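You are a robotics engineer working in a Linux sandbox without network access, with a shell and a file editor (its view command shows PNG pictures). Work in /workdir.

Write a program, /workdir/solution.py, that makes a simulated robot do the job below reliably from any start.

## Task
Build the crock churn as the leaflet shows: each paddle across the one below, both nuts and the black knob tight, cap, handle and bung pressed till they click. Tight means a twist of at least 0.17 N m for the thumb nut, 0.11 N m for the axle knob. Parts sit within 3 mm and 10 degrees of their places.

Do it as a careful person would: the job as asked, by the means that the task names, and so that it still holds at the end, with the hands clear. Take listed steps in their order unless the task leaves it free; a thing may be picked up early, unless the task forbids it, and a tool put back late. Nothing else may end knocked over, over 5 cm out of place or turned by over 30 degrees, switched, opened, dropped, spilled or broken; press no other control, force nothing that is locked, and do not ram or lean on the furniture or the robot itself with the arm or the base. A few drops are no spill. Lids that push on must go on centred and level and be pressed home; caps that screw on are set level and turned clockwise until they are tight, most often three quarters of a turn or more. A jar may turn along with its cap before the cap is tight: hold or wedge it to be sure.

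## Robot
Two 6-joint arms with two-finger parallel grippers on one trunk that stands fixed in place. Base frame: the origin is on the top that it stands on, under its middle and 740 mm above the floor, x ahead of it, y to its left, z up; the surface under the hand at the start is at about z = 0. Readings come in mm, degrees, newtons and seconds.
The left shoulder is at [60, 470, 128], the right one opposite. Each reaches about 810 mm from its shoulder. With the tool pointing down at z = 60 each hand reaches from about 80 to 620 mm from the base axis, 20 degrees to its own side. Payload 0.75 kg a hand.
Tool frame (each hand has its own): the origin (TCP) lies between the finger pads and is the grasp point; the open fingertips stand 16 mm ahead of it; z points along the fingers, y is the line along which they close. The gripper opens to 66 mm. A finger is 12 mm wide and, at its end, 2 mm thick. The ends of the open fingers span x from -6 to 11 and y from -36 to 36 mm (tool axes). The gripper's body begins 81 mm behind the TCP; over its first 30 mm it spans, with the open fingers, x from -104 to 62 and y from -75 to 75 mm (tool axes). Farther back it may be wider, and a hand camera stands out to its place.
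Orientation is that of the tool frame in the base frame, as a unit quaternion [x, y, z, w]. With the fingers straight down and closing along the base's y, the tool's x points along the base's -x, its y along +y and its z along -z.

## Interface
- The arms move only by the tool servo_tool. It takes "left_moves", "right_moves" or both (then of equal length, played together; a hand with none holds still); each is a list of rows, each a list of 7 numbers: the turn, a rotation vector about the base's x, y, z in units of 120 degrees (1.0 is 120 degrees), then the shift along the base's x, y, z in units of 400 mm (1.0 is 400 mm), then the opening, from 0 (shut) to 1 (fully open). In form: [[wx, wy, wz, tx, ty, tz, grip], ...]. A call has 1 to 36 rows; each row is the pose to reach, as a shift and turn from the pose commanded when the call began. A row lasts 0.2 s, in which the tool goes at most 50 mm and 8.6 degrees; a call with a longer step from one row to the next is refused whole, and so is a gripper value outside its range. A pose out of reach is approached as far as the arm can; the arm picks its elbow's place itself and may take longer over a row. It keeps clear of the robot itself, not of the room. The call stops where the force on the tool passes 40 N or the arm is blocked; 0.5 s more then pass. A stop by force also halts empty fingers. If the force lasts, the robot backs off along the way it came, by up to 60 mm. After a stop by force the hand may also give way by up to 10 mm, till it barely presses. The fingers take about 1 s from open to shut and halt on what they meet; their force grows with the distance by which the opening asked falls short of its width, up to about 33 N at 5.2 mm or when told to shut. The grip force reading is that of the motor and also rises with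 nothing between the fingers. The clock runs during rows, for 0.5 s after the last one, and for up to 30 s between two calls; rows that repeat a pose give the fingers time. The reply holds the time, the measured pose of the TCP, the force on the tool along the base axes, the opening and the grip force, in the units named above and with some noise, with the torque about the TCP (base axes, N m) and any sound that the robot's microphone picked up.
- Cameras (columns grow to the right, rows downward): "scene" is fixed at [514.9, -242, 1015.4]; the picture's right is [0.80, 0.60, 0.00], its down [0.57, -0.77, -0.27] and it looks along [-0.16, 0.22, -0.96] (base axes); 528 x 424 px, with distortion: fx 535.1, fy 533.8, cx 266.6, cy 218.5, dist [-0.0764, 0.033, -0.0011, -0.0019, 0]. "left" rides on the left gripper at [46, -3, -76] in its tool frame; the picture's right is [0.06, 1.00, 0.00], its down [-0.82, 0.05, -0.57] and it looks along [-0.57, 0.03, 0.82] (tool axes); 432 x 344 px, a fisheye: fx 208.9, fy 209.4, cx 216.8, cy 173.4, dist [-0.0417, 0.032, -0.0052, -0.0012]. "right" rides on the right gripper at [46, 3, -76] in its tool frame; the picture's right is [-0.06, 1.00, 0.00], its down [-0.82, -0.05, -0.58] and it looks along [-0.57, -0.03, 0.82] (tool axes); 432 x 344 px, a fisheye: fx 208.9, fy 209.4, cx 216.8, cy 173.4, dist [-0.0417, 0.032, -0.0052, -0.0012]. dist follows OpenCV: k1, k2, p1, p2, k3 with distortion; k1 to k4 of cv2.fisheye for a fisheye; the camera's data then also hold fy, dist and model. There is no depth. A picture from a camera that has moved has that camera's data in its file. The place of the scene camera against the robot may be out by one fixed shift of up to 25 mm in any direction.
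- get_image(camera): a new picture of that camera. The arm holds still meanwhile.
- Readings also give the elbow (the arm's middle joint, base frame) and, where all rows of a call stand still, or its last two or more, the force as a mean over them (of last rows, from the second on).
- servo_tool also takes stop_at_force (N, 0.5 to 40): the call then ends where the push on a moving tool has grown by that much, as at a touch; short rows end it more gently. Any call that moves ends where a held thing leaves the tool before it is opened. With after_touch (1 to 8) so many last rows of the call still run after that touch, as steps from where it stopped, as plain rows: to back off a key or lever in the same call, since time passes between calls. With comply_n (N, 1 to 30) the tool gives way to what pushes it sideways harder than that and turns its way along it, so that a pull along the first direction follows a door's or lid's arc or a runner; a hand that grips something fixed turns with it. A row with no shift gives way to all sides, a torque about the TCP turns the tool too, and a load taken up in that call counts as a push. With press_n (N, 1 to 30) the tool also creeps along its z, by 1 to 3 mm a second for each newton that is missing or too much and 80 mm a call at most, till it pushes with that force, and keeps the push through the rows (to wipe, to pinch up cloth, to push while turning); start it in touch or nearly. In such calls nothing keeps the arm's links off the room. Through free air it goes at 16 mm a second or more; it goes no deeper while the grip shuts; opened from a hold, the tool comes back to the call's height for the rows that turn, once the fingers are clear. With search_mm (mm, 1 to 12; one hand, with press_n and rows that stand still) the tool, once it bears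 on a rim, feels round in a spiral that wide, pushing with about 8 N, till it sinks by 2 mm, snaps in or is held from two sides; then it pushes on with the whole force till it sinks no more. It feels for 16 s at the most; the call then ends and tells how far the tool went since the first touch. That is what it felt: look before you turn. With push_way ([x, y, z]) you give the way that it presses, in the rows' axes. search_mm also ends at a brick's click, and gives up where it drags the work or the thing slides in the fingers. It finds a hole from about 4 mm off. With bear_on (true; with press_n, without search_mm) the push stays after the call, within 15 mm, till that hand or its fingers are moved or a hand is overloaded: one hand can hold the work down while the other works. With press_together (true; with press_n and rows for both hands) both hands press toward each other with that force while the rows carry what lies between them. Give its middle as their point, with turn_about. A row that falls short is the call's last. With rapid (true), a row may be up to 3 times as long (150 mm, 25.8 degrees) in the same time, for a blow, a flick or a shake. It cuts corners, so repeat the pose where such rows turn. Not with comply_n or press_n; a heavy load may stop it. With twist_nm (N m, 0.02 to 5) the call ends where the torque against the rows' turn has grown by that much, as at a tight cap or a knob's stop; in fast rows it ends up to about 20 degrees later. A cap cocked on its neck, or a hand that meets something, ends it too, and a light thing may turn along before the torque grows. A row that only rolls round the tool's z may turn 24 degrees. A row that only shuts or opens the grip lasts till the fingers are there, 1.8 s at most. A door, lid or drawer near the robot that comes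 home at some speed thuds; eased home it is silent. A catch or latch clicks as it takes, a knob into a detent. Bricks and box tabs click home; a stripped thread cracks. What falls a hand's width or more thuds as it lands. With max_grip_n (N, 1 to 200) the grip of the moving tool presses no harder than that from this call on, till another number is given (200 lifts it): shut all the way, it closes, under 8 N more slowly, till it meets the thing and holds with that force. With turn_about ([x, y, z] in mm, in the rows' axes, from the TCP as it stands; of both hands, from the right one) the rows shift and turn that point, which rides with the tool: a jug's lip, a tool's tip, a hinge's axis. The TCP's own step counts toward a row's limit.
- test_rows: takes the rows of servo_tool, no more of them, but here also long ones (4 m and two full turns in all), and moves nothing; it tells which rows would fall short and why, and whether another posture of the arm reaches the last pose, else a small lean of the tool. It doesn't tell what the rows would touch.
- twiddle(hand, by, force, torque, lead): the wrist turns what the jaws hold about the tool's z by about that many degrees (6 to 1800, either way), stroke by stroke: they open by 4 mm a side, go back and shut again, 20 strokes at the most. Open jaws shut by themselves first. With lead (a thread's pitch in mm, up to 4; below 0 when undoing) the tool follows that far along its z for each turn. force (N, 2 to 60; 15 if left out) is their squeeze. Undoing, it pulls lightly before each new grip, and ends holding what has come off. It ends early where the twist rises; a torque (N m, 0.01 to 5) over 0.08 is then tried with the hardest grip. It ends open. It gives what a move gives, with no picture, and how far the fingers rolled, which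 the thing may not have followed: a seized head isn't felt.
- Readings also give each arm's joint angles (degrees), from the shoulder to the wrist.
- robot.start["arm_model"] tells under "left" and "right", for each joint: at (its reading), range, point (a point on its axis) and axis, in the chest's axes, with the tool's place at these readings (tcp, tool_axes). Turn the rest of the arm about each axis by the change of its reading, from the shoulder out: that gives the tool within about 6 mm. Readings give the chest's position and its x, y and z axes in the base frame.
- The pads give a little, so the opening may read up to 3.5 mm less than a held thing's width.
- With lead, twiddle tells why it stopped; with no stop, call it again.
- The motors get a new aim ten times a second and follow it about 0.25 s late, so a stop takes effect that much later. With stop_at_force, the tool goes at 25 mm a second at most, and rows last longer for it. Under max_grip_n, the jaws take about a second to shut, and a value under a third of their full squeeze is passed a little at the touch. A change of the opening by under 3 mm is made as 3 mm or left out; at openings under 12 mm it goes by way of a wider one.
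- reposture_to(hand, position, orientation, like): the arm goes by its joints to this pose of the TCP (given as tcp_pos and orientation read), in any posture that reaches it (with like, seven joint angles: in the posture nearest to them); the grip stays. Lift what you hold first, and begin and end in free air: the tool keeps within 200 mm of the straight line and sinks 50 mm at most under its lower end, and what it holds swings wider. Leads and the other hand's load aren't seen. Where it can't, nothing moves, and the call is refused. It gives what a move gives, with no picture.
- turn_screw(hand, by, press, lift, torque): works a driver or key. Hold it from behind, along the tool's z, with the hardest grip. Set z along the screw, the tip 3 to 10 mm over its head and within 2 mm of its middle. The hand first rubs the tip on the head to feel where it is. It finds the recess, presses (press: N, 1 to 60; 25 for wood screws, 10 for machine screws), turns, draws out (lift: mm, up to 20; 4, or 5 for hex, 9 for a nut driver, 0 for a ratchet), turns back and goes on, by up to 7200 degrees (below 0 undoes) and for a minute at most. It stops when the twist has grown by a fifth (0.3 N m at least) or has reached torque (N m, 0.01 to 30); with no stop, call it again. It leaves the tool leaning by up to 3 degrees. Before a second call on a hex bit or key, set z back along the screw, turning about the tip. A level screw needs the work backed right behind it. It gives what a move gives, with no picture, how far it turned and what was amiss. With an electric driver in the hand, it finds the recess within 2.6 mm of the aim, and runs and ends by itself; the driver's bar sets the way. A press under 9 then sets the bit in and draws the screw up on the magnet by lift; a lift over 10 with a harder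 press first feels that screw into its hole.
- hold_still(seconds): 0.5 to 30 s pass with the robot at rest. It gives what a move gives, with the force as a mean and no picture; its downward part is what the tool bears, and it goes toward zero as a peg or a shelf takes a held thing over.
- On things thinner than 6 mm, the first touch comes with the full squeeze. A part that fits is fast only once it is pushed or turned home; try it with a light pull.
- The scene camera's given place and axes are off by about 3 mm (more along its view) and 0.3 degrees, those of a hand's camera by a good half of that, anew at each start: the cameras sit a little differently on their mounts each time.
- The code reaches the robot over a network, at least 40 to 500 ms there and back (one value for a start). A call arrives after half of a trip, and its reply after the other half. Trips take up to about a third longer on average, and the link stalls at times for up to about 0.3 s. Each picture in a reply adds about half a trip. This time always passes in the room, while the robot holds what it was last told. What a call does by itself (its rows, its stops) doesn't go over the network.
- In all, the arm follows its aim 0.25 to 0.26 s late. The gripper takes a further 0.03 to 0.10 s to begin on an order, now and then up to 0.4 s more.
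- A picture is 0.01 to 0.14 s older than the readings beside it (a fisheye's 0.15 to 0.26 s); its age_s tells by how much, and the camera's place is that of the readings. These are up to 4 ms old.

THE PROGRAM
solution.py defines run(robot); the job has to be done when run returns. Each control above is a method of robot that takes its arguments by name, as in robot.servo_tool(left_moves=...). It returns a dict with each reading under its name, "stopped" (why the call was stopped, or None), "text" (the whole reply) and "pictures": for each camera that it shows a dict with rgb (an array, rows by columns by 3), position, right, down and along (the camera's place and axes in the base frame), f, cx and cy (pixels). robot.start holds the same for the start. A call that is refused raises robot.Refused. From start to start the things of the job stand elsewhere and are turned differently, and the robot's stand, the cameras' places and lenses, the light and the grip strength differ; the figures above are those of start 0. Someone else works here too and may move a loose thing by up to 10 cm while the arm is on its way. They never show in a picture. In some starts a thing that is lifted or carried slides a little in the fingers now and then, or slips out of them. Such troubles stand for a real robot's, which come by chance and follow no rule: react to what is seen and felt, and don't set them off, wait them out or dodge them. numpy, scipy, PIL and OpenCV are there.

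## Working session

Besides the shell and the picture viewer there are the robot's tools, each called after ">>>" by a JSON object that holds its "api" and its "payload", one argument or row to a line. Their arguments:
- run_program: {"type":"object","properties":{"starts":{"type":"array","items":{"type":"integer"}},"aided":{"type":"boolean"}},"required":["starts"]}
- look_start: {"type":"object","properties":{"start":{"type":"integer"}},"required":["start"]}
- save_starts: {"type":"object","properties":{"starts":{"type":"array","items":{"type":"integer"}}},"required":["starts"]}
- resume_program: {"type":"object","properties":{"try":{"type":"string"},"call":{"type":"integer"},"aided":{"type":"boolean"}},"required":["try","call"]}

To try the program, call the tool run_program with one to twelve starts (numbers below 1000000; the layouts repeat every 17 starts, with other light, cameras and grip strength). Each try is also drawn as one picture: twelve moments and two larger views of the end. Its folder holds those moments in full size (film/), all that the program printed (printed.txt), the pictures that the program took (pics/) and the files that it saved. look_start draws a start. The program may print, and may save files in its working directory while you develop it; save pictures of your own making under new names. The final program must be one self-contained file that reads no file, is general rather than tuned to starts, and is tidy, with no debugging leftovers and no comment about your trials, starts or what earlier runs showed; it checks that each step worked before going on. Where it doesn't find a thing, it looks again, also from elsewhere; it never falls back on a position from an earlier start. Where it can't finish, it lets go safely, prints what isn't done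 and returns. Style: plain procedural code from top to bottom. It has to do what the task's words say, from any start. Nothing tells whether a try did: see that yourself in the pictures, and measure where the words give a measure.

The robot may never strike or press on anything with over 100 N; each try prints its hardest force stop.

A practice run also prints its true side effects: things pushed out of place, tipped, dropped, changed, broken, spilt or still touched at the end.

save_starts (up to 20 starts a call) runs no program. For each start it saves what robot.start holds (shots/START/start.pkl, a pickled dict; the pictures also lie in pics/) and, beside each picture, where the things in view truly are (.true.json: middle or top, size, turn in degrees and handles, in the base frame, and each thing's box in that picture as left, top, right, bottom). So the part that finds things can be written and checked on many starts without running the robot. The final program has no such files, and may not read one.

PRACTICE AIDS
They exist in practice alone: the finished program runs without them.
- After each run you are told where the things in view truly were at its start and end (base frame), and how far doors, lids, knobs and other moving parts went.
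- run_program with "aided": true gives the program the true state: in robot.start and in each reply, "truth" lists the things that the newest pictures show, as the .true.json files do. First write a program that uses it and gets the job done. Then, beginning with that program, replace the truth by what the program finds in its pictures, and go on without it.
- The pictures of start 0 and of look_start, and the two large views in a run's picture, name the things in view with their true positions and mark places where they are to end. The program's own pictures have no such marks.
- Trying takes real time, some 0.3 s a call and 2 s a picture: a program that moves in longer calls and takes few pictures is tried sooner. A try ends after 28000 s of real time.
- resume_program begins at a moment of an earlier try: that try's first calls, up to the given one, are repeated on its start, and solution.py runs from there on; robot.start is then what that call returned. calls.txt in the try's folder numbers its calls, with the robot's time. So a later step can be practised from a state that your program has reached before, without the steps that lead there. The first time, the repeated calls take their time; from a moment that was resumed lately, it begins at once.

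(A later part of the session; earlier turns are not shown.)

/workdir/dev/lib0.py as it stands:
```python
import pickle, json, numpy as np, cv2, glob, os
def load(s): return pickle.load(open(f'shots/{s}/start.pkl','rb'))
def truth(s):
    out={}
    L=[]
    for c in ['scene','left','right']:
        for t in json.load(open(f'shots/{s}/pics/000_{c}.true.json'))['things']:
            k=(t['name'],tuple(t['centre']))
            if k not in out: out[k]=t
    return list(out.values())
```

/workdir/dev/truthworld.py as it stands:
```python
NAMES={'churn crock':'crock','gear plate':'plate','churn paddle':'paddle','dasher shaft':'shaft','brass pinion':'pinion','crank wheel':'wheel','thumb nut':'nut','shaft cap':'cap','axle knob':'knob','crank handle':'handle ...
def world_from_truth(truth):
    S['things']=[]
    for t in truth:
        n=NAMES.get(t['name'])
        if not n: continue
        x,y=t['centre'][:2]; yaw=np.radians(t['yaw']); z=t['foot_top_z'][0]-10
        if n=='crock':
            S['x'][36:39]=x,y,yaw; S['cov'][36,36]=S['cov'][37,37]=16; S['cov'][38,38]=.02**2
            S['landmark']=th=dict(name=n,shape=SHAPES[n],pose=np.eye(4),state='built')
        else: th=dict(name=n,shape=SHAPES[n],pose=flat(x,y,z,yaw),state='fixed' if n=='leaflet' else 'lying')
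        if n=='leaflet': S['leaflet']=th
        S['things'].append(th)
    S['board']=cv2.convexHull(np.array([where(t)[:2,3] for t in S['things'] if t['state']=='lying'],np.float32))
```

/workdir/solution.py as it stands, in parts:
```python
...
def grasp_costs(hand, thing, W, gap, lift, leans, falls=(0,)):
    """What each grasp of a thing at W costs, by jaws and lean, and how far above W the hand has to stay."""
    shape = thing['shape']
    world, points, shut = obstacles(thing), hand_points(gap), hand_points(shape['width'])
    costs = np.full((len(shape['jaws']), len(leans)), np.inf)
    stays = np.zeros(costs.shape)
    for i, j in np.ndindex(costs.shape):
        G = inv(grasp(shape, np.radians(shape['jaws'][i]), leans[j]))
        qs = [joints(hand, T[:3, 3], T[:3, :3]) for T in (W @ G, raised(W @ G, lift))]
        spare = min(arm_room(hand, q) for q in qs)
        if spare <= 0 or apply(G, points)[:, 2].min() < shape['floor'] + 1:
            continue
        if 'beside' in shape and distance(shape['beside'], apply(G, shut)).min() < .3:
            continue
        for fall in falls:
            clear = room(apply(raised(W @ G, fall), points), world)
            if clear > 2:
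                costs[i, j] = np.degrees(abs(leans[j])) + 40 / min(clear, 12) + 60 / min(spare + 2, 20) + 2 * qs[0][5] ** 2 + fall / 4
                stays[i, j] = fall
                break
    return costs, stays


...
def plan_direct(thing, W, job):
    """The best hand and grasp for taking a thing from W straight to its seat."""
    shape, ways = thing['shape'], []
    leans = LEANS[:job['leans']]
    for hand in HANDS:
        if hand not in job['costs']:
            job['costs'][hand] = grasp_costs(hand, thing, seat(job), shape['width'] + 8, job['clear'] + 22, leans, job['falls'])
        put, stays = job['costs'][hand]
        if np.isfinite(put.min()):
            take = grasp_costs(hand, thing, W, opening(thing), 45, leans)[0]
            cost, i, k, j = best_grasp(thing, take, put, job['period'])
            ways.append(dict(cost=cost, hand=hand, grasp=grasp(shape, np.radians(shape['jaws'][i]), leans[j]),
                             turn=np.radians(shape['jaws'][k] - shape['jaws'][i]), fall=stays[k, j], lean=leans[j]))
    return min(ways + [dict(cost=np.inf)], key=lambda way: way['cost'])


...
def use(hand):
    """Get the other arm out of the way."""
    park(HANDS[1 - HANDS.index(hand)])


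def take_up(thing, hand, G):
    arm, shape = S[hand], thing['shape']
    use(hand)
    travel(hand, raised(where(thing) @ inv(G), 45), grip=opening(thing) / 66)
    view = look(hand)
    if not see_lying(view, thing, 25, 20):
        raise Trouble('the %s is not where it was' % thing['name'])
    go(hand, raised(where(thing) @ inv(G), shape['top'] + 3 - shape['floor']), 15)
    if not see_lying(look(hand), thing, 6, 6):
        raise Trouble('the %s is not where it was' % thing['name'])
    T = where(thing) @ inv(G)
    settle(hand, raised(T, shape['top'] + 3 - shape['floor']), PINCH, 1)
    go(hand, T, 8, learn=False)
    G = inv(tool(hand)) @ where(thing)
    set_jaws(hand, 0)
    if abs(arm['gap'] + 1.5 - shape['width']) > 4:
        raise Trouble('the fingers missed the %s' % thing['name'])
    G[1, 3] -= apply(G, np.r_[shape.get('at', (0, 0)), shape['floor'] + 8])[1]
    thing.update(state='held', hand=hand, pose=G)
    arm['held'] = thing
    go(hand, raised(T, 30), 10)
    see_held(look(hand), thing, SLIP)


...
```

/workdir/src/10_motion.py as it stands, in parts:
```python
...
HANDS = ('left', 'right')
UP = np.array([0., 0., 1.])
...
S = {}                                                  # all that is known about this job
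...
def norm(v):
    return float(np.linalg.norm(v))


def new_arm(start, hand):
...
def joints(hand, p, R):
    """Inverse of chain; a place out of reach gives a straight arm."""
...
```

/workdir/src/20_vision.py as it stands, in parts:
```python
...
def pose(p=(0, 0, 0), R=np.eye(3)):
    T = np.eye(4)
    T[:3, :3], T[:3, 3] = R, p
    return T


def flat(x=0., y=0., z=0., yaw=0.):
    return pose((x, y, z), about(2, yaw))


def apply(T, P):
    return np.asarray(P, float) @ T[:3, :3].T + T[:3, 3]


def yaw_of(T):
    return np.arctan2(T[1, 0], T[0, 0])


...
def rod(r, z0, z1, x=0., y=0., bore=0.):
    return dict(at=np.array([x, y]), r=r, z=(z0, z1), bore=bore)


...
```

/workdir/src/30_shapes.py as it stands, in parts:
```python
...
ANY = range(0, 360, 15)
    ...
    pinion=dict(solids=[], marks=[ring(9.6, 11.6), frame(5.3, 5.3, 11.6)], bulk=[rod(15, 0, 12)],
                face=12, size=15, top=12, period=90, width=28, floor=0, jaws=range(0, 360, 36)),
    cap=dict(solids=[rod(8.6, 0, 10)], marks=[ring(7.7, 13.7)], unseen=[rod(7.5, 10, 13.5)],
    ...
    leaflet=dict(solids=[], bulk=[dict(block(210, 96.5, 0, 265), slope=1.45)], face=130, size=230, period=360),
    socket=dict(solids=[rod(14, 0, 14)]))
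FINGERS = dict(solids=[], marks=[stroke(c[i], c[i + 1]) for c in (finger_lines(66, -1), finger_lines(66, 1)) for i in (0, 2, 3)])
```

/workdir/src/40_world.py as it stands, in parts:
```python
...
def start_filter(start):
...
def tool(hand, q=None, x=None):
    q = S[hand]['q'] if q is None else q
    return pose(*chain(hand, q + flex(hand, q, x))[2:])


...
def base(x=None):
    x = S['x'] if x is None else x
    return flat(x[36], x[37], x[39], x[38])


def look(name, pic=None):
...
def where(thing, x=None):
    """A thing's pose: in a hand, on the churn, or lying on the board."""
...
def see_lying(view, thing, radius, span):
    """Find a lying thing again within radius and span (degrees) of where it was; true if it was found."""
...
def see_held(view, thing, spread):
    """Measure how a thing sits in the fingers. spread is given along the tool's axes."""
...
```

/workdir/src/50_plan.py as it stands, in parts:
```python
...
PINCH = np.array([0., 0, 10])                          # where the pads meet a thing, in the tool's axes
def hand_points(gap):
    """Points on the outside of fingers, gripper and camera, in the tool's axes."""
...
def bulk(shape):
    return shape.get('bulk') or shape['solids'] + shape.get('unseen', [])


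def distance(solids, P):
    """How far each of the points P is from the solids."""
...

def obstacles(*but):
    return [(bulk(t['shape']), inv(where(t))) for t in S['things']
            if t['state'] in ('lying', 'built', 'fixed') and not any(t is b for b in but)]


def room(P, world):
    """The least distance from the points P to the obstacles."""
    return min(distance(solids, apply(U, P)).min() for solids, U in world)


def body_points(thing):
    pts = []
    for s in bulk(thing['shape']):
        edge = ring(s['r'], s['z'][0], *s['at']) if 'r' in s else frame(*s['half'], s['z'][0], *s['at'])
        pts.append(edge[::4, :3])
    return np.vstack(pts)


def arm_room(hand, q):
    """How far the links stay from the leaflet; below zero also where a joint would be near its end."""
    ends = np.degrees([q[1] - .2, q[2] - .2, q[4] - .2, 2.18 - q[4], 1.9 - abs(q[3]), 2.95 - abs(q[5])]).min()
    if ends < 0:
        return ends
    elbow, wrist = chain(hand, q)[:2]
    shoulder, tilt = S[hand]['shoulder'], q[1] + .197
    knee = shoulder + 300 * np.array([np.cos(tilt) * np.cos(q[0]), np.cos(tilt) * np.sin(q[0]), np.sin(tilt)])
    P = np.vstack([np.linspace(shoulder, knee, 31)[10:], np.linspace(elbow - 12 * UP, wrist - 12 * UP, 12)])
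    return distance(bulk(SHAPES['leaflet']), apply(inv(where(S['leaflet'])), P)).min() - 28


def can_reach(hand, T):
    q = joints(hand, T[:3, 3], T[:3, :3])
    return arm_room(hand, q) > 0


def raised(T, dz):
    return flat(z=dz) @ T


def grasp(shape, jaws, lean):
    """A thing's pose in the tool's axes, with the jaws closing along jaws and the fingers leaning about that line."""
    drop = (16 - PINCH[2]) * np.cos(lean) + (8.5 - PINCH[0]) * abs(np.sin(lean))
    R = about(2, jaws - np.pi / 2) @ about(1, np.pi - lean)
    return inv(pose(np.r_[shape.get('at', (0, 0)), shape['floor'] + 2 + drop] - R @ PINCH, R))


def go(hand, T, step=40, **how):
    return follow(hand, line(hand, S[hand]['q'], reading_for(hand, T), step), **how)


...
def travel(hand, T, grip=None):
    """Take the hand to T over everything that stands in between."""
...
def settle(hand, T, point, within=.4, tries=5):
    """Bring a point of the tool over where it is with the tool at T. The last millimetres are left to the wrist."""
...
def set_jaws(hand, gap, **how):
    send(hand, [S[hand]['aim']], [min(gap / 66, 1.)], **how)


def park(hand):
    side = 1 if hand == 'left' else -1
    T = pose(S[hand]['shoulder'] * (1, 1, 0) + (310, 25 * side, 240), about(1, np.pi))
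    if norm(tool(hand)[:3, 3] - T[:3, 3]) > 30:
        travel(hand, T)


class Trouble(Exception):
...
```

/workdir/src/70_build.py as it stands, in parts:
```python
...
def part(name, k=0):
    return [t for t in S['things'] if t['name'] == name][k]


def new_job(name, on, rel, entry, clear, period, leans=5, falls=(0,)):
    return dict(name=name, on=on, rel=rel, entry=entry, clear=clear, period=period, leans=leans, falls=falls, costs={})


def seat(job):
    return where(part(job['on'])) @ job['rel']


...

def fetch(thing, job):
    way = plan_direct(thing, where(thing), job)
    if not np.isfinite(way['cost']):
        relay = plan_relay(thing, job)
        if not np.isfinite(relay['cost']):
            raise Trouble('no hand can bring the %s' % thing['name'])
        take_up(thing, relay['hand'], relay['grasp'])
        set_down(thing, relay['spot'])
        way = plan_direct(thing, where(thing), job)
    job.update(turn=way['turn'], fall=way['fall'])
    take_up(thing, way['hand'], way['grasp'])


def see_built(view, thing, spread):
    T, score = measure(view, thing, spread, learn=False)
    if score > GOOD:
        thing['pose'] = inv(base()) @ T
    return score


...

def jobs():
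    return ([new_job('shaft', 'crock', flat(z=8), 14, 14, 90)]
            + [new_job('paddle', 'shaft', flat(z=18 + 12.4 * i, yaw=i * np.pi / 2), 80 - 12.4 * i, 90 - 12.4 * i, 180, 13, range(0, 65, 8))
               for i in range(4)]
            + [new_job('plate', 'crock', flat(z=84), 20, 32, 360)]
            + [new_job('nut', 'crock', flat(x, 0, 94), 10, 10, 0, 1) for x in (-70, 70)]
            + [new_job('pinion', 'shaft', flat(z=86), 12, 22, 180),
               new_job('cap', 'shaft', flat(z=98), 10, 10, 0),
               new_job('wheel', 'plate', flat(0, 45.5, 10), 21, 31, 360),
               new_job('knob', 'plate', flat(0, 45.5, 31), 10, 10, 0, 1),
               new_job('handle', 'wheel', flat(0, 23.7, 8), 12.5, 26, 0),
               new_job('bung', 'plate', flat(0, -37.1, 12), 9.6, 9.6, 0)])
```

>>> {"api": "run_program", "payload": {
  "starts": [14,11],
  "aided": true
}}

```text
start 14: the program ran to its end; ended at 77 s after 60 calls; force stops 1, the hardest at 40 N; side effects: none; picture: runs/009_start14/film.png
truly, at the start (base frame, mm): churn crock middle [322.0, -60.0, 62.0], turned 135.0 degrees; dasher shaft middle [184.0, 7.0, 64.0], turned 135.0 degrees; churn paddle middle [598.0, -216.0, 17.0], turned 135.0 degrees; churn paddle middle [509.0, -127.0, 17.0], turned 135.0 degrees; churn paddle middle [641.0, -172.0, 17.0], turned 135.0 degrees; churn paddle middle [553.0, -83.0, 17.0], turned 135.0 degrees; gear plate middle [470.0, -251.0, 42.0], turned 135.0 degrees; brass pinion middle [269.0, 92.0, 16.0], turned 135.0 degrees; crank wheel middle [110.0, 110.0, 21.0], turned 135.0 degrees; thumb nut middle [318.0, 141.0, 16.0], turned 135.0 degrees; thumb nut middle [274.0, 185.0, 16.0], turned 135.0 degrees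; shaft cap middle [225.0, 136.0, 17.0], turned 135.0 degrees; axle knob middle [230.0, 230.0, 16.0], turned 135.0 degrees; crank handle middle [187.0, 272.0, 35.0], turned 135.0 degrees; cork bung middle [159.0, 202.0, 21.0], turned 135.0 degrees; crock churn leaflet middle [163.0, -219.0, 133.0], turned 135.0 degrees
truly, at the end (base frame, mm): churn crock middle [322.0, -60.0, 62.0], turned 135.0 degrees; dasher shaft middle [184.0, 7.0, 64.0], turned 135.0 degrees; churn paddle middle [598.0, -216.0, 17.0], turned 135.0 degrees; churn paddle middle [509.0, -127.0, 17.0], turned 135.0 degrees; churn paddle middle [641.0, -172.0, 17.0], turned 135.0 degrees; churn paddle middle [553.0, -83.0, 17.0], turned 135.0 degrees; gear plate middle [470.0, -251.0, 42.0], turned 135.0 degrees; brass pinion middle [269.0, 92.0, 16.0], turned 135.0 degrees; crank wheel middle [110.0, 110.0, 21.0], turned 135.0 degrees; thumb nut middle [318.0, 141.0, 16.0], turned 135.0 degrees; thumb nut middle [274.0, 185.0, 16.0], turned 135.0 degrees; shaft cap middle [225.0, 136.0, 17.0], turned 135.0 degrees; axle knob middle [230.0, 230.0, 16.0], turned 135.0 degrees; crank handle middle [187.0, 272.0, 35.0], turned 135.0 degrees; cork bung middle [159.0, 202.0, 21.0], turned 135.0 degrees; crock churn board middle [350.0, -32.0, 13.0], turned 135.0 degrees
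 -7.9, 1.2] None
27 lift 32.13 lag -0.65 room -16.8 [-16.4, -8.3, 0.0] None
27 lift 31.76 lag -0.52 room -18.2 [-16.8, -8.5, -0.2] None
27 lift 31.35 lag -0.44 room -19.6 [-16.0, -9.3, 0.4] None
27 lift 30.99 lag -0.29 room -20.9 [-17.5, -9.2, -0.3] None
27 lift 30.75 lag -0.03 room -21.7 [-19.2, -10.0, 1.2] None
27 lift 30.45 lag 0.16 room -22.8 [-19.9, -10.1, 1.9] None
27 lift 29.94 lag 0.16 room -24.5 [-22.7, -11.6, 1.4] None
27 lift 29.55 lag 0.27 room -25.6 [-22.3, -11.4, 2.5] None
27 lift 29.09 lag 0.30 room -26.8 [-26.9, -13.7, 3.1] None
27 lift 28.81 lag 0.52 room -27.4 [-26.1, -13.3, 3.1] None
27 lift 28.29 lag 0.51 room -28.6 [-28.4, -13.8, 3.8] None
27 lift 28.10 lag 0.81 room -29.1 [5.9, 3.4, 0.1] stopped in row 2 (right hand): the arm was blocked (upper arm on something outside); the commanded pose is now the measured one
45 lift 37.79 lag -0.56 room -1.2 [-12.8, -12.6, -0.9] None
45 lift 37.42 lag -0.44 room -2.5 [-13.0, -11.7, -1.3] None
45 lift 36.74 lag -0.62 room -4.8 [-12.6, -11.2, -1.0] None
45 lift 36.36 lag -0.50 room -6.1 [-12.7, -11.9, -0.6] None
45 lift 35.92 lag -0.44 room -7.6 [-12.6, -11.9, -0.8] None
45 lift 35.30 lag -0.56 room -9.8 [-12.3, -10.9, -0.3] None
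45 lift 34.72 lag -0.64 room -11.8 [-12.3, -13.0, -0.5] None
45 lift 34.42 lag -0.44 room -12.9 [-12.6, -12.2, 0.1] None
45 lift 33.94 lag -0.42 room -14.6 [-13.1, -13.1, -0.8] None
45 lift 33.25 lag -0.61 room -17.0 [-13.4, -12.1, 0.1] None
45 lift 32.74 lag -0.61 room -18.6 [-12.5, -11.0, -1.6] None
45 lift 32.10 lag -0.76 room -20.7 [-13.8, -13.0, 0.0] None
45 lift 31.81 lag -0.55 room -21.5 [-12.6, -11.5, 0.1] None
45 lift 31.37 lag -0.49 room -22.7 [-14.7, -12.9, -1.2] None
45 lift 30.65 lag -0.71 room -24.6 [-13.0, -13.2, 0.0] None
45 lift 30.28 lag -0.58 room -25.7 [-12.4, -13.4, -0.5] None
45 lift 29.88 lag -0.48 room -26.8 [-13.4, -13.6, 0.1] None
45 lift 29.56 lag -0.30 room -27.6 [-15.4, -14.4, 2.0] None
45 lift 29.25 lag -0.10 room -28.5 [-16.1, -16.6, 1.8] None
45 lift 28.91 lag 0.06 room -29.4 [-18.6, -19.3, 1.7] None
45 lift 28.61 lag 0.25 room -30.3 [-20.8, -21.1, 2.8] None
45 lift 28.33 lag 0.47 room -31.1 [-23.6, -23.0, 3.8] None
45 lift 28.12 lag 0.76 room -31.5 [-19.9, -19.5, 5.0] None
45 lift 27.64 lag 0.79 room -31.4 [-27.7, -27.2, 5.8] None
45 lift 27.94 lag 1.58 room -31.5 [-1.9, -2.1, 4.1] stopped in row 2 (right hand): the force on the tool passed its limit at 40 N (the readings are from after the stop); the commanded pose is now the measured one

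start 11: the program ran to its end; ended at 71 s after 60 calls; force stops 1, the hardest at 40 N; side effects: none; picture: runs/009_start11/film.png
truly, at the start (base frame, mm): churn crock middle [324.0, -59.0, 62.0], turned 134.0 degrees; dasher shaft middle [187.0, 10.0, 64.0], turned 134.0 degrees; churn paddle middle [597.0, -219.0, 17.0], turned 134.0 degrees; churn paddle middle [510.0, -130.0, 17.0], turned 134.0 degrees; churn paddle middle [642.0, -176.0, 17.0], turned 134.0 degrees; churn paddle middle [555.0, -86.0, 17.0], turned 134.0 degrees; gear plate middle [470.0, -253.0, 42.0], turned 134.0 degrees; brass pinion middle [273.0, 93.0, 16.0], turned 134.0 degrees; crank wheel middle [115.0, 113.0, 21.0], turned 134.0 degrees; thumb nut middle [324.0, 142.0, 16.0], turned 134.0 degrees; thumb nut middle [280.0, 187.0, 16.0], turned 134.0 degrees; shaft cap middle [230.0, 138.0, 17.0], turned 134.0 degrees; axle knob middle [237.0, 232.0, 16.0], turned 134.0 degrees; crank handle middle [195.0, 275.0, 35.0], turned 134.0 degrees; cork bung middle [165.0, 205.0, 21.0], turned 134.0 degrees; crock churn leaflet middle [169.0, -236.0, 133.0], turned 138.0 degrees
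truly, at the end (base frame, mm): churn crock middle [324.0, -59.0, 62.0], turned 134.0 degrees; dasher shaft middle [187.0, 10.0, 64.0], turned 134.0 degrees; churn paddle middle [597.0, -219.0, 17.0], turned 134.0 degrees; churn paddle middle [510.0, -130.0, 17.0], turned 134.0 degrees; churn paddle middle [642.0, -176.0, 17.0], turned 134.0 degrees; churn paddle middle [555.0, -86.0, 17.0], turned 134.0 degrees; gear plate middle [470.0, -253.0, 42.0], turned 134.0 degrees; brass pinion middle [273.0, 93.0, 16.0], turned 134.0 degrees; crank wheel middle [115.0, 113.0, 21.0], turned 134.0 degrees; thumb nut middle [324.0, 142.0, 16.0], turned 134.0 degrees; thumb nut middle [280.0, 187.0, 16.0], turned 134.0 degrees; shaft cap middle [230.0, 138.0, 17.0], turned 134.0 degrees; axle knob middle [237.0, 232.0, 16.0], turned 134.0 degrees; crank handle middle [195.0, 275.0, 35.0], turned 134.0 degrees; cork bung middle [165.0, 205.0, 21.0], turned 134.0 degrees; crock churn board middle [353.0, -32.0, 13.0], turned 134.0 degrees
 [-15.9, -8.5, 0.5] None
27 lift 32.23 lag -0.64 room -17.0 [-15.3, -8.4, -0.1] None
27 lift 31.63 lag -0.74 room -19.1 [-16.2, -8.8, -0.8] None
27 lift 31.36 lag -0.51 room -20.1 [-17.7, -9.8, 0.1] None
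27 lift 31.18 lag -0.19 room -20.7 [-18.7, -10.0, 0.9] None
27 lift 30.93 lag 0.06 room -21.6 [-20.3, -10.5, 1.3] None
27 lift 30.54 lag 0.17 room -23.0 [-23.4, -12.6, 1.4] None
27 lift 30.11 lag 0.24 room -24.4 [-25.6, -13.8, 2.8] None
27 lift 29.83 lag 0.45 room -25.3 [-28.1, -13.7, 3.0] None
27 lift 29.48 lag 0.60 room -26.3 [-29.2, -15.7, 3.1] None
27 lift 29.10 lag 0.73 room -27.2 [-29.8, -16.3, 3.6] None
27 lift 28.82 lag 0.94 room -27.9 [-31.4, -15.5, 4.8] None
27 lift 28.07 lag 0.70 room -29.7 [-32.0, -15.8, 4.2] None
27 lift 28.07 lag 1.20 room -29.8 [9.6, 6.1, 1.3] stopped in row 2 (right hand): the arm was blocked (upper arm on something outside); the commanded pose is now the measured one
45 lift 37.85 lag -0.62 room -3.8 [-3.3, -2.5, 0.3] None
45 lift 37.54 lag -0.43 room -4.8 [-11.7, -10.7, -0.9] None
45 lift 36.94 lag -0.53 room -6.9 [-11.7, -12.4, -1.5] None
45 lift 36.43 lag -0.54 room -8.7 [-13.4, -12.0, -0.1] None
45 lift 35.95 lag -0.51 room -10.3 [-12.6, -12.3, -0.9] None
45 lift 35.50 lag -0.46 room -11.9 [-12.7, -12.0, -1.1] None
45 lift 34.95 lag -0.51 room -13.8 [-10.1, -10.2, 0.0] None
45 lift 34.49 lag -0.48 room -15.3 [-12.1, -12.2, -1.0] None
45 lift 34.04 lag -0.43 room -16.8 [-8.9, -9.5, 0.7] None
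45 lift 33.52 lag -0.44 room -18.5 [-13.5, -12.2, 0.2] None
45 lift 32.84 lag -0.62 room -20.7 [-12.7, -12.3, 0.0] None
45 lift 32.57 lag -0.39 room -21.5 [-12.2, -11.5, -0.5] None
45 lift 32.02 lag -0.44 room -23.0 [-9.5, -8.0, 0.8] None
45 lift 31.64 lag -0.32 room -23.9 [-12.7, -12.2, 0.1] None
45 lift 31.16 lag -0.30 room -25.0 [-13.0, -12.2, 0.5] None
45 lift 30.69 lag -0.28 room -26.1 [-14.1, -13.1, -0.3] None
45 lift 30.27 lag -0.19 room -27.1 [-15.2, -16.0, -0.3] None
45 lift 30.01 lag 0.04 room -27.7 [-18.2, -16.8, 1.3] None
45 lift 29.72 lag 0.25 room -28.4 [-19.2, -19.1, 2.2] None
45 lift 29.46 lag 0.49 room -29.0 [-20.9, -20.6, 2.6] None
45 lift 29.28 lag 0.82 room -29.4 [-23.1, -22.2, 3.8] None
45 lift 28.87 lag 0.91 room -30.3 [-23.3, -22.6, 4.1] None
45 lift 28.60 lag 1.13 room -30.9 [-25.4, -25.7, 6.4] None
45 lift 28.93 lag 1.97 room -30.1 [-5.5, -6.5, 0.9] stopped in row 2 (right hand): the force on the tool passed its limit at 40 N (the readings are from after the stop); the commanded pose is now the measured one
```

```bash
cd /workdir && python - <<'E'
p='src/50_plan.py'; s=open(p).read()
s=s.replace("""apply(inv(where(S['leaflet'])), P)).min() - 28""","""apply(inv(where(S['leaflet'])), P)).min() - 12""")
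s=s.replace("""np.linspace(elbow - 12 * UP, wrist - 12 * UP, 12)])""","""np.linspace(elbow, wrist, 12) - 25 * UP])""")
s=s.replace('''def obstacles(*but):
    return [(bulk(t['shape']), inv(where(t))) for t in S['things']
            if t['state'] in ('lying', 'built', 'fixed') and not any(t is b for b in but)]


def room(P, world):
    """The least distance from the points P to the obstacles."""
    return min(distance(solids, apply(U, P)).min() for solids, U in world)
''','''def obstacles(but=None, near=None):
    """The solids of all that stands about; with near, only those round that pose that rise over it."""
    world = []
    for thing in S['things']:
        if thing['state'] in ('lying', 'built', 'fixed') and thing is not but:
            W, solids = where(thing), bulk(thing['shape'])
            if near is not None:
                close = norm((W - near)[:2, 3]) < 170 + thing['shape']['size']
                solids = [s for s in solids if close and W[2, 3] + s['z'][1] > near[2, 3] + 1]
            world += [(solids, inv(W))] if solids else []
    return world


def room(P, world):
    """The least distance from the points P to the obstacles."""
    return min([distance(solids, apply(U, P)).min() for solids, U in world] + [99])
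''')
open(p,'w').write(s)
p='src/30_shapes.py'; s=open(p).read()
s=s.replace("socket=dict(solids=[rod(14, 0, 14)])","socket=dict(solids=[rod(14, 0, 14)], size=14)")
open(p,'w').write(s)
E
cat > src/60_grasp.py <<'E'


# ---------------------------------------------------------------- choosing a grasp, taking up and setting down

SLIP = np.array([2, .4, 2, .03, .08, .08])             # how far a thing may sit from where the fingers were set on it


def leans_to(most):
    return np.radians([0] + [s * a for a in range(6, most + 1, 6) for s in (1, -1)])


def pose_cost(hand, T, points, world, lift):
    """What it costs to have the tool at T and to lift it from there; inf where that cannot be."""
    qs = [joints(hand, T[:3, 3] + dz * UP, T[:3, :3]) for dz in (0, lift)]
    spare = min(arm_room(hand, q) for q in qs)
    clear = room(apply(T, points), world) if spare > 0 else 0
    if clear < 2:
        return np.inf
    return np.degrees(np.arccos(min(-T[2, 2], 1))) + 40 / min(clear, 12) + 100 / min(spare + 2, 20) + 2 * qs[0][5] ** 2


def jaws_free(shape, G, gap):
    """How far the fingers stay from the other parts of the thing that they grip."""
    return distance(shape['beside'], apply(inv(G), hand_points(gap)[:60])).min() if 'beside' in shape else 99


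def grasp_costs(hand, thing, W, gap, lift, leans, falls=(0,), shove=False):
    """What each grasp of a thing at W costs, by jaws and lean, and how far above W the hand has to stay.
    With shove, the closing fingers may turn the thing."""
    shape = thing['shape']
    world, points = obstacles(thing, W), hand_points(gap)
    costs = np.full((len(shape['jaws']), len(leans)), np.inf)
    stays = np.zeros(costs.shape)
    for i, j in np.ndindex(costs.shape):
        G = grasp(shape, np.radians(shape['jaws'][i]), leans[j])
        T = W @ inv(G)
        if not can_reach(hand, raised(T, falls[-1])) or apply(inv(G), points)[:, 2].min() < shape['floor'] + 1:
            continue
        free = jaws_free(shape, G, gap if shove else shape['width'])
        for fall in falls if free > (2 if shove else .3) else ():
            costs[i, j] = pose_cost(hand, raised(T, fall), points, world, lift - fall) + fall / 4 + 12 / (2 + min(free, 6))
            stays[i, j] = fall
            if np.isfinite(costs[i, j]):
                break
    return costs, stays


def plan_direct(thing, W, job):
    """The best hand and grasp for taking a thing from W straight to its seat."""
    shape, ways, leans = thing['shape'], [dict(cost=np.inf)], leans_to(job['lean'])
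    jaws = np.array(shape['jaws'])
    turns = jaws[None] - jaws[:, None]
    for hand in HANDS:
        if hand not in job['costs']:
            job['costs'][hand] = grasp_costs(hand, thing, seat(job), shape['width'] + 8, job['clear'] + 22, leans, job['falls'])
        put, stays = job['costs'][hand]
        if np.isfinite(put.min()):
            take = grasp_costs(hand, thing, W, shape['width'] + 18, 45, leans)[0]
            total = take[:, None] + put[None] + np.where(turns % (shape['period'] or 1), np.inf, 0)[..., None]
            i, k, j = np.unravel_index(total.argmin(), total.shape)
            ways.append(dict(cost=total[i, k, j], hand=hand, grasp=grasp(shape, np.radians(jaws[i]), leans[j]),
                             gap=shape['width'] + 18, turn=np.radians(turns[i, k]), fall=stays[k, j]))
    return min(ways, key=lambda way: way['cost'])


def plan_fetch(thing):
    """The easiest grasp of a thing by any hand, however it leans."""
    shape, ways, leans = thing['shape'], [], leans_to(54)
    gap = 66 if 'beside' in shape else shape['width'] + 22
    for hand in HANDS:
        take = grasp_costs(hand, thing, where(thing), gap, 45, leans, shove=True)[0]
        i, j = np.unravel_index(take.argmin(), take.shape)
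        ways.append(dict(cost=take[i, j], hand=hand, grasp=grasp(shape, np.radians(shape['jaws'][i]), leans[j]), gap=gap))
    return min(ways, key=lambda way: way['cost'])


def free_spots(thing, job):
    """Places on the board, or on the plate while that lies there, from which a thing is easily brought to its seat."""
    grid = np.stack(np.meshgrid(np.arange(0, 800, 20.), np.arange(-500, 500, 20.), [S['x'][39]]), -1).reshape(-1, 3)
    grid = grid[[cv2.pointPolygonTest(S['board'], (x, y), False) > 0 for x, y, _ in grid]]
    free = np.min([distance(solids, apply(U, grid)) for solids, U in obstacles(thing)], 0) - thing['shape']['size']
    far = np.min([np.linalg.norm(grid - S[hand]['shoulder'], axis=1) for hand in HANDS if np.isfinite(job['costs'][hand][0].min())], 0)
    spots = []
    for k in np.argsort(np.maximum(far, 480) - np.minimum(free, 50)):
        if free[k] > 15 and len(spots) < 6 and all(norm(grid[k] - p) > 40 for p in spots):
            spots.append(grid[k])
    plate = part('plate')
    return spots + [apply(where(plate), (x, 0, 10)) for x in (-48, 48) if plate['state'] == 'lying' and plate is not thing]


def plan_spot(thing, job):
    """Where to set a held thing down so that it can be taken up well."""
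    shape, points, puts = thing['shape'], hand_points(thing['shape']['width'] + 14), []
    for p in free_spots(thing, job):
        world, here = obstacles(thing, pose(p)), []
        for yaw in np.radians(ANY):
            spot = flat(*p, yaw)
            if room(apply(spot, body_points(thing)), world) > 12:
                here.append((pose_cost(thing['hand'], spot @ inv(thing['pose']), points, world, 45), spot))
        puts += sorted(here, key=lambda put: put[0])[:3 if shape['period'] else 1]
    puts = [(cost / 3 + plan_direct(thing, spot, job)['cost'], spot) for cost, spot in puts if np.isfinite(cost)]
    return min(puts + [(np.inf, None)], key=lambda put: put[0])


def use(hand):
    """Get the other arm out of the way."""
    park(HANDS[1 - HANDS.index(hand)])


def turned_free(shape, G):
    """A grasp after the closing fingers have turned the thing till they are clear of its other parts."""
    turns = sorted(np.radians(range(-60, 61, 3)), key=abs)
    return next((G @ flat(yaw=a) for a in turns if jaws_free(shape, G @ flat(yaw=a), shape['width']) > 0), G)


def take_up(thing, way):
    hand, shape, G = way['hand'], thing['shape'], way['grasp']
    arm, clear = S[hand], shape['top'] + 3 - shape['floor']
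    use(hand)
    travel(hand, raised(where(thing) @ inv(G), max(45, clear + 15)), grip=way['gap'] / 66)
    if not see_lying(look(hand), thing, 25, 20):
        raise Trouble('the %s is not where it was' % thing['name'])
    go(hand, raised(where(thing) @ inv(G), clear), 15)
    if not see_lying(look(hand), thing, 6, 6):
        raise Trouble('the %s is not where it was' % thing['name'])
    T = where(thing) @ inv(G)
    settle(hand, raised(T, clear), PINCH, 1)
    go(hand, T, 8, learn=False)
    G = inv(tool(hand)) @ where(thing)
    set_jaws(hand, 0)
    if abs(arm['gap'] + 1.5 - shape['width']) > 4:
        raise Trouble('the fingers missed the %s' % thing['name'])
    G[1, 3] -= apply(G, np.r_[shape.get('at', (0, 0)), shape['floor'] + 8])[1]
    thing.update(state='held', hand=hand, pose=turned_free(shape, G))
    arm['held'] = thing
    go(hand, raised(T, 30), 10)
    see_held(look(hand), thing, SLIP)


def let_go(thing, state, W, gap):
    hand = thing['hand']
    set_jaws(hand, gap)
    S[hand]['held'] = None
    thing.update(state=state, pose=inv(base() if state == 'built' else flat(z=S['x'][39])) @ W)


def set_down(thing, spot):
    hand = thing['hand']
    travel(hand, raised(spot, 25) @ inv(thing['pose']))
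    go(hand, raised(spot, 4) @ inv(thing['pose']), 10)
    go(hand, raised(spot, -3) @ inv(thing['pose']), 3, learn=False)
    W = where(thing)
    let_go(thing, 'lying', flat(W[0, 3], W[1, 3], spot[2, 3], yaw_of(W)), thing['shape']['width'] + 14)
    go(hand, raised(tool(hand), 40), 12)
E
python - <<'E'
p='/workdir/src/70_build.py'; s=open(p).read()
s=s.replace("""def new_job(name, on, rel, entry, clear, period, leans=5, falls=(0,)):
    return dict(name=name, on=on, rel=rel, entry=entry, clear=clear, period=period, leans=leans, falls=falls, costs={})""",
"""def new_job(name, on, rel, entry, clear, lean=18, falls=(0,)):
    return dict(name=name, on=on, rel=rel, entry=entry, clear=clear, lean=lean, falls=falls, costs={})""")
a=s.index("def fetch("); b=s.index("def see_built(")
s=s[:a]+'''def fetch(thing, job):
    way = plan_direct(thing, where(thing), job)
    if not np.isfinite(way['cost']):
        way = plan_fetch(thing)
        if not np.isfinite(way['cost']):
            raise Trouble('no hand can reach the %s' % thing['name'])
        take_up(thing, way)
        set_down(thing, plan_spot(thing, job)[1])
        way = plan_direct(thing, where(thing), job)
    job.update(turn=way['turn'], fall=way['fall'])
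    take_up(thing, way)


'''+s[b:]
a=s.index("def jobs(")
s=s[:a]+'''def jobs():
    return ([new_job('shaft', 'crock', flat(z=8), 14, 14)]
            + [new_job('paddle', 'shaft', flat(z=18 + 12.4 * i, yaw=i * np.pi / 2), 80 - 12.4 * i, 90 - 12.4 * i, 6, range(0, 41, 5))
               for i in range(4)]
            + [new_job('plate', 'crock', flat(z=84), 20, 32)]
            + [new_job('nut', 'crock', flat(x, 0, 94), 10, 10, 0) for x in (-70, 70)]
            + [new_job('pinion', 'shaft', flat(z=86), 12, 22, 6),
               new_job('cap', 'shaft', flat(z=98), 10, 10, 6),
               new_job('wheel', 'plate', flat(0, 45.5, 10), 21, 31),
               new_job('knob', 'plate', flat(0, 45.5, 31), 10, 10, 0),
               new_job('handle', 'wheel', flat(0, 23.7, 8), 12.5, 26, 6),
               new_job('bung', 'plate', flat(0, -37.1, 12), 9.6, 9.6, 6)])
'''
open(p,'w').write(s)
p='/workdir/src/30_shapes.py'; s=open(p).read()
s=s.replace("face=12, size=15, top=12, period=90,","face=12, size=15, top=12, period=180,")
open(p,'w').write(s)
E
cat > dev/plans.py <<'E'
exec(open('dev/env.py').read()); exec(open('dev/truthworld.py').read())
import lib0
def show(w,W): 
    if not np.isfinite(w['cost']): return 'NONE'
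    T=inv(base())@W@inv(w['grasp']); U=W@inv(w['grasp']); q=joints(w['hand'],U[:3,3],U[:3,:3])
    return '%s cost %.0f lean %.0f toolx %.0f room %.0f'%(w['hand'],w['cost'],np.degrees(np.arcsin(-T[2,0])),np.degrees(yaw_of(T)),arm_room(w['hand'],q))
for s in map(int,sys.argv[1:]):
    st=lib0.load(s)
    for h in HANDS: new_arm(st,h)
    start_filter(st); world_from_truth(lib0.truth(s))
    print('start',s)
    for job in jobs():
        t0=time.time()
        c=[t for t in S['things'] if t['name']==job['name'] and t['state']=='lying']
        th=min(c,key=lambda t:norm((where(t)-seat(job))[:2,3])); at=(inv(base())@where(th))[:2,3].round()
        way=plan_direct(th,where(th),job); txt=''
        if not np.isfinite(way['cost']):
            r=plan_fetch(th); txt='relay '+show(r,where(th))
            if np.isfinite(r['cost']):
                th.update(state='held',hand=r['hand'],pose=turned_free(th['shape'],r['grasp']))
                cost,spot=plan_spot(th,job); txt+=' shoved %.0f'%np.degrees(yaw_of(inv(r['grasp'])@th['pose']))
                if spot is not None:
                    txt+=' to %s %.0f; '%((inv(base())@spot)[:3,3].round(),np.degrees(yaw_of(inv(base())@spot))); th.update(state='lying',pose=flat(z=-10)@spot); way=plan_direct(th,where(th),job)
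        print(job['name'],at,txt,show(way,where(th))+' turn %.0f fall %.0f'%(np.degrees(way['turn']),way['fall']) if np.isfinite(way['cost']) else 'NONE','%.1fs'%(time.time()-t0))
        th.update(state='built',pose=inv(base())@seat(job))
E
python dev/plans.py 1 11 0
```

```text
start 1
shaft [145.  50.]  right cost 20 lean 0 toolx 90 room 56 turn 0 fall 0 0.1s
paddle [-180.  -85.] relay right cost 24 lean 12 toolx 60 room 14 shoved 21 to [-192.   30.   22.] 75;  right cost 38 lean 0 toolx 60 room 64 turn -180 fall 10 0.9s
paddle [-180. -147.] relay right cost 51 lean 36 toolx 60 room 11 shoved 27 to [157.  44.   0.] 90;  right cost 33 lean 0 toolx 105 room 42 turn 0 fall 0 0.9s
paddle [-305.  -85.] relay right cost 30 lean 18 toolx 60 room 13 shoved 21 to [-192.   30.   22.] 75;  right cost 24 lean 0 toolx 60 room 64 turn 0 fall 0 1.0s
paddle [-305. -146.] relay right cost 63 lean 36 toolx 60 room 3 shoved 27 to [157.  44.   0.] 90;  right cost 21 lean 0 toolx 105 room 42 turn -180 fall 0 1.0s
plate [-240.   30.]  right cost 20 lean 0 toolx 90 room 40 turn 0 fall 0 0.2s
nut [ 145. -139.] relay left cost 10 lean 0 toolx -0 room 428 shoved -0 to [157.  44.   0.] -30;  right cost 22 lean 0 toolx -180 room 42 turn -120 fall 0 0.6s
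nut [ 207. -139.]  left cost 20 lean 0 toolx -15 room 430 turn 0 fall 0 0.1s
pinion [145. -70.] relay left cost 15 lean 0 toolx 18 room 341 shoved 0 to [157.  44.   0.] -60;  right cost 25 lean 0 toolx 174 room 42 turn 180 fall 0 0.5s
cap [207. -70.] relay left cost 10 lean 0 toolx -15 room 342 shoved 0 to [129.  44.   0.] 0;  right cost 46 lean -6 toolx 165 room 40 turn -60 fall 0 0.7s
wheel [270.  30.]  right cost 36 lean 6 toolx 105 room 9 turn 0 fall 0 0.3s
knob [ 270. -140.] relay left cost 10 lean 0 toolx -15 room 436 shoved 0 to [157.  44.   0.] -15;  right cost 22 lean 0 toolx -180 room 42 turn -90 fall 0 0.4s
handle [ 330. -139.] relay left cost 10 lean 0 toolx -15 room 458 shoved 0 to [157.  44.   0.] -15;  right cost 20 lean 0 toolx 135 room 42 turn -60 fall 0 0.5s
bung [301. -70.] relay left cost 10 lean 0 toolx -30 room 360 shoved 0 to [157.  44.   0.] 0;  right cost 25 lean 0 toolx 90 room 42 turn 15 fall 0 0.5s
start 11
shaft [145.  51.]  right cost 20 lean 0 toolx 90 room 56 turn 0 fall 0 0.1s
paddle [-180.  -84.] relay right cost 23 lean 12 toolx 60 room 16 shoved 21 to [-193.   30.   22.] 76;  right cost 38 lean 0 toolx 61 room 62 turn -180 fall 10 1.0s
paddle [-180. -147.] relay right cost 51 lean 36 toolx 60 room 12 shoved 27 to [171.  35.   0.] 91;  right cost 33 lean 0 toolx 106 room 28 turn 0 fall 0 1.0s
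paddle [-305.  -85.] relay right cost 29 lean 18 toolx 60 room 17 shoved 21 to [-193.   30.   22.] 76;  right cost 24 lean 0 toolx 61 room 62 turn 0 fall 0 1.1s
paddle [-305. -147.] relay right cost 57 lean 36 toolx 60 room 5 shoved 27 to [171.  35.   0.] 91;  right cost 22 lean 0 toolx 106 room 28 turn -180 fall 0 1.1s
plate [-241.   30.]  right cost 20 lean 0 toolx 90 room 43 turn 0 fall 0 0.2s
nut [ 145. -140.] relay left cost 10 lean 0 toolx -0 room 443 shoved -0 to [129.  48.   0.] 16;  right cost 27 lean 0 toolx 46 room 47 turn -300 fall 0 0.6s
nut [ 208. -139.]  left cost 20 lean 0 toolx -0 room 448 turn -15 fall 0 0.0s
pinion [145. -69.] relay left cost 15 lean 0 toolx 18 room 354 shoved 0 to [129.  48.   0.] -29;  right cost 46 lean -6 toolx -155 room 44 turn 180 fall 0 0.4s
cap [207. -69.] relay left cost 10 lean 0 toolx -15 room 360 shoved 0 to [129.  48.   0.] 1;  right cost 46 lean 0 toolx -14 room 47 turn -240 fall 0 0.7s
wheel [269.  31.]  right cost 45 lean 12 toolx 105 room 23 turn 0 fall 0 0.3s
knob [ 270. -140.] relay left cost 10 lean 0 toolx -0 room 457 shoved -0 NONE 0.3s
handle [ 330. -139.] relay left cost 10 lean 0 toolx -15 room 483 shoved 0 to [129.  48.   0.] 16;  right cost 22 lean 0 toolx -179 room 50 turn -75 fall 0 0.5s
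bung [300. -69.] relay left cost 10 lean 0 toolx -15 room 382 shoved 0 to [129.  48.   0.] 16;  right cost 36 lean 0 toolx -179 room 47 turn -60 fall 0 0.5s
start 0
shaft [145.  50.]  left cost 20 lean 0 toolx 90 room 78 turn 0 fall 0 0.1s
paddle [-180.  -85.]  right cost 35 lean 0 toolx -165 room 352 turn 0 fall 10 0.2s
paddle [-181. -147.]  right cost 35 lean 0 toolx 165 room 429 turn 0 fall 0 0.1s
paddle [-305.  -84.]  right cost 21 lean 0 toolx -165 room 381 turn 180 fall 0 0.1s
paddle [-305. -146.]  right cost 24 lean 0 toolx 165 room 454 turn 180 fall 0 0.1s
plate [-241.   30.]  right cost 21 lean 0 toolx -120 room 278 turn 0 fall 0 0.3s
nut [ 145. -140.] relay right cost 34 lean 24 toolx -165 room 436 shoved 0 to [-257. -124.    0.] -1;  right cost 20 lean 0 toolx -166 room 412 turn 0 fall 0 0.5s
nut [ 207. -141.] relay left cost 36 lean 24 toolx 90 room 12 shoved -0 to [183. -32.   0.] -1;  left cost 20 lean 0 toolx 89 room 33 turn 345 fall 0 0.5s
pinion [144. -70.]  left cost 37 lean 0 toolx 126 room 5 turn 0 fall 0 0.1s
cap [207. -70.]  left cost 37 lean 6 toolx 90 room 21 turn 345 fall 0 0.1s
wheel [270.  30.]  left cost 20 lean 0 toolx 90 room 60 turn 0 fall 0 0.3s
knob [ 269. -140.] relay left cost 40 lean 30 toolx 105 room 18 shoved -0 to [268.  23.   0.] -1;  left cost 20 lean 0 toolx 104 room 61 turn 330 fall 0 0.4s
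handle [ 330. -140.] relay left cost 40 lean 30 toolx 105 room 17 shoved -0 to [268.  23.   0.] -1;  left cost 20 lean 0 toolx 104 room 61 turn -15 fall 0 0.8s
bung [300. -70.]  left cost 38 lean 6 toolx 105 room 13 turn 330 fall 0 0.1s
```

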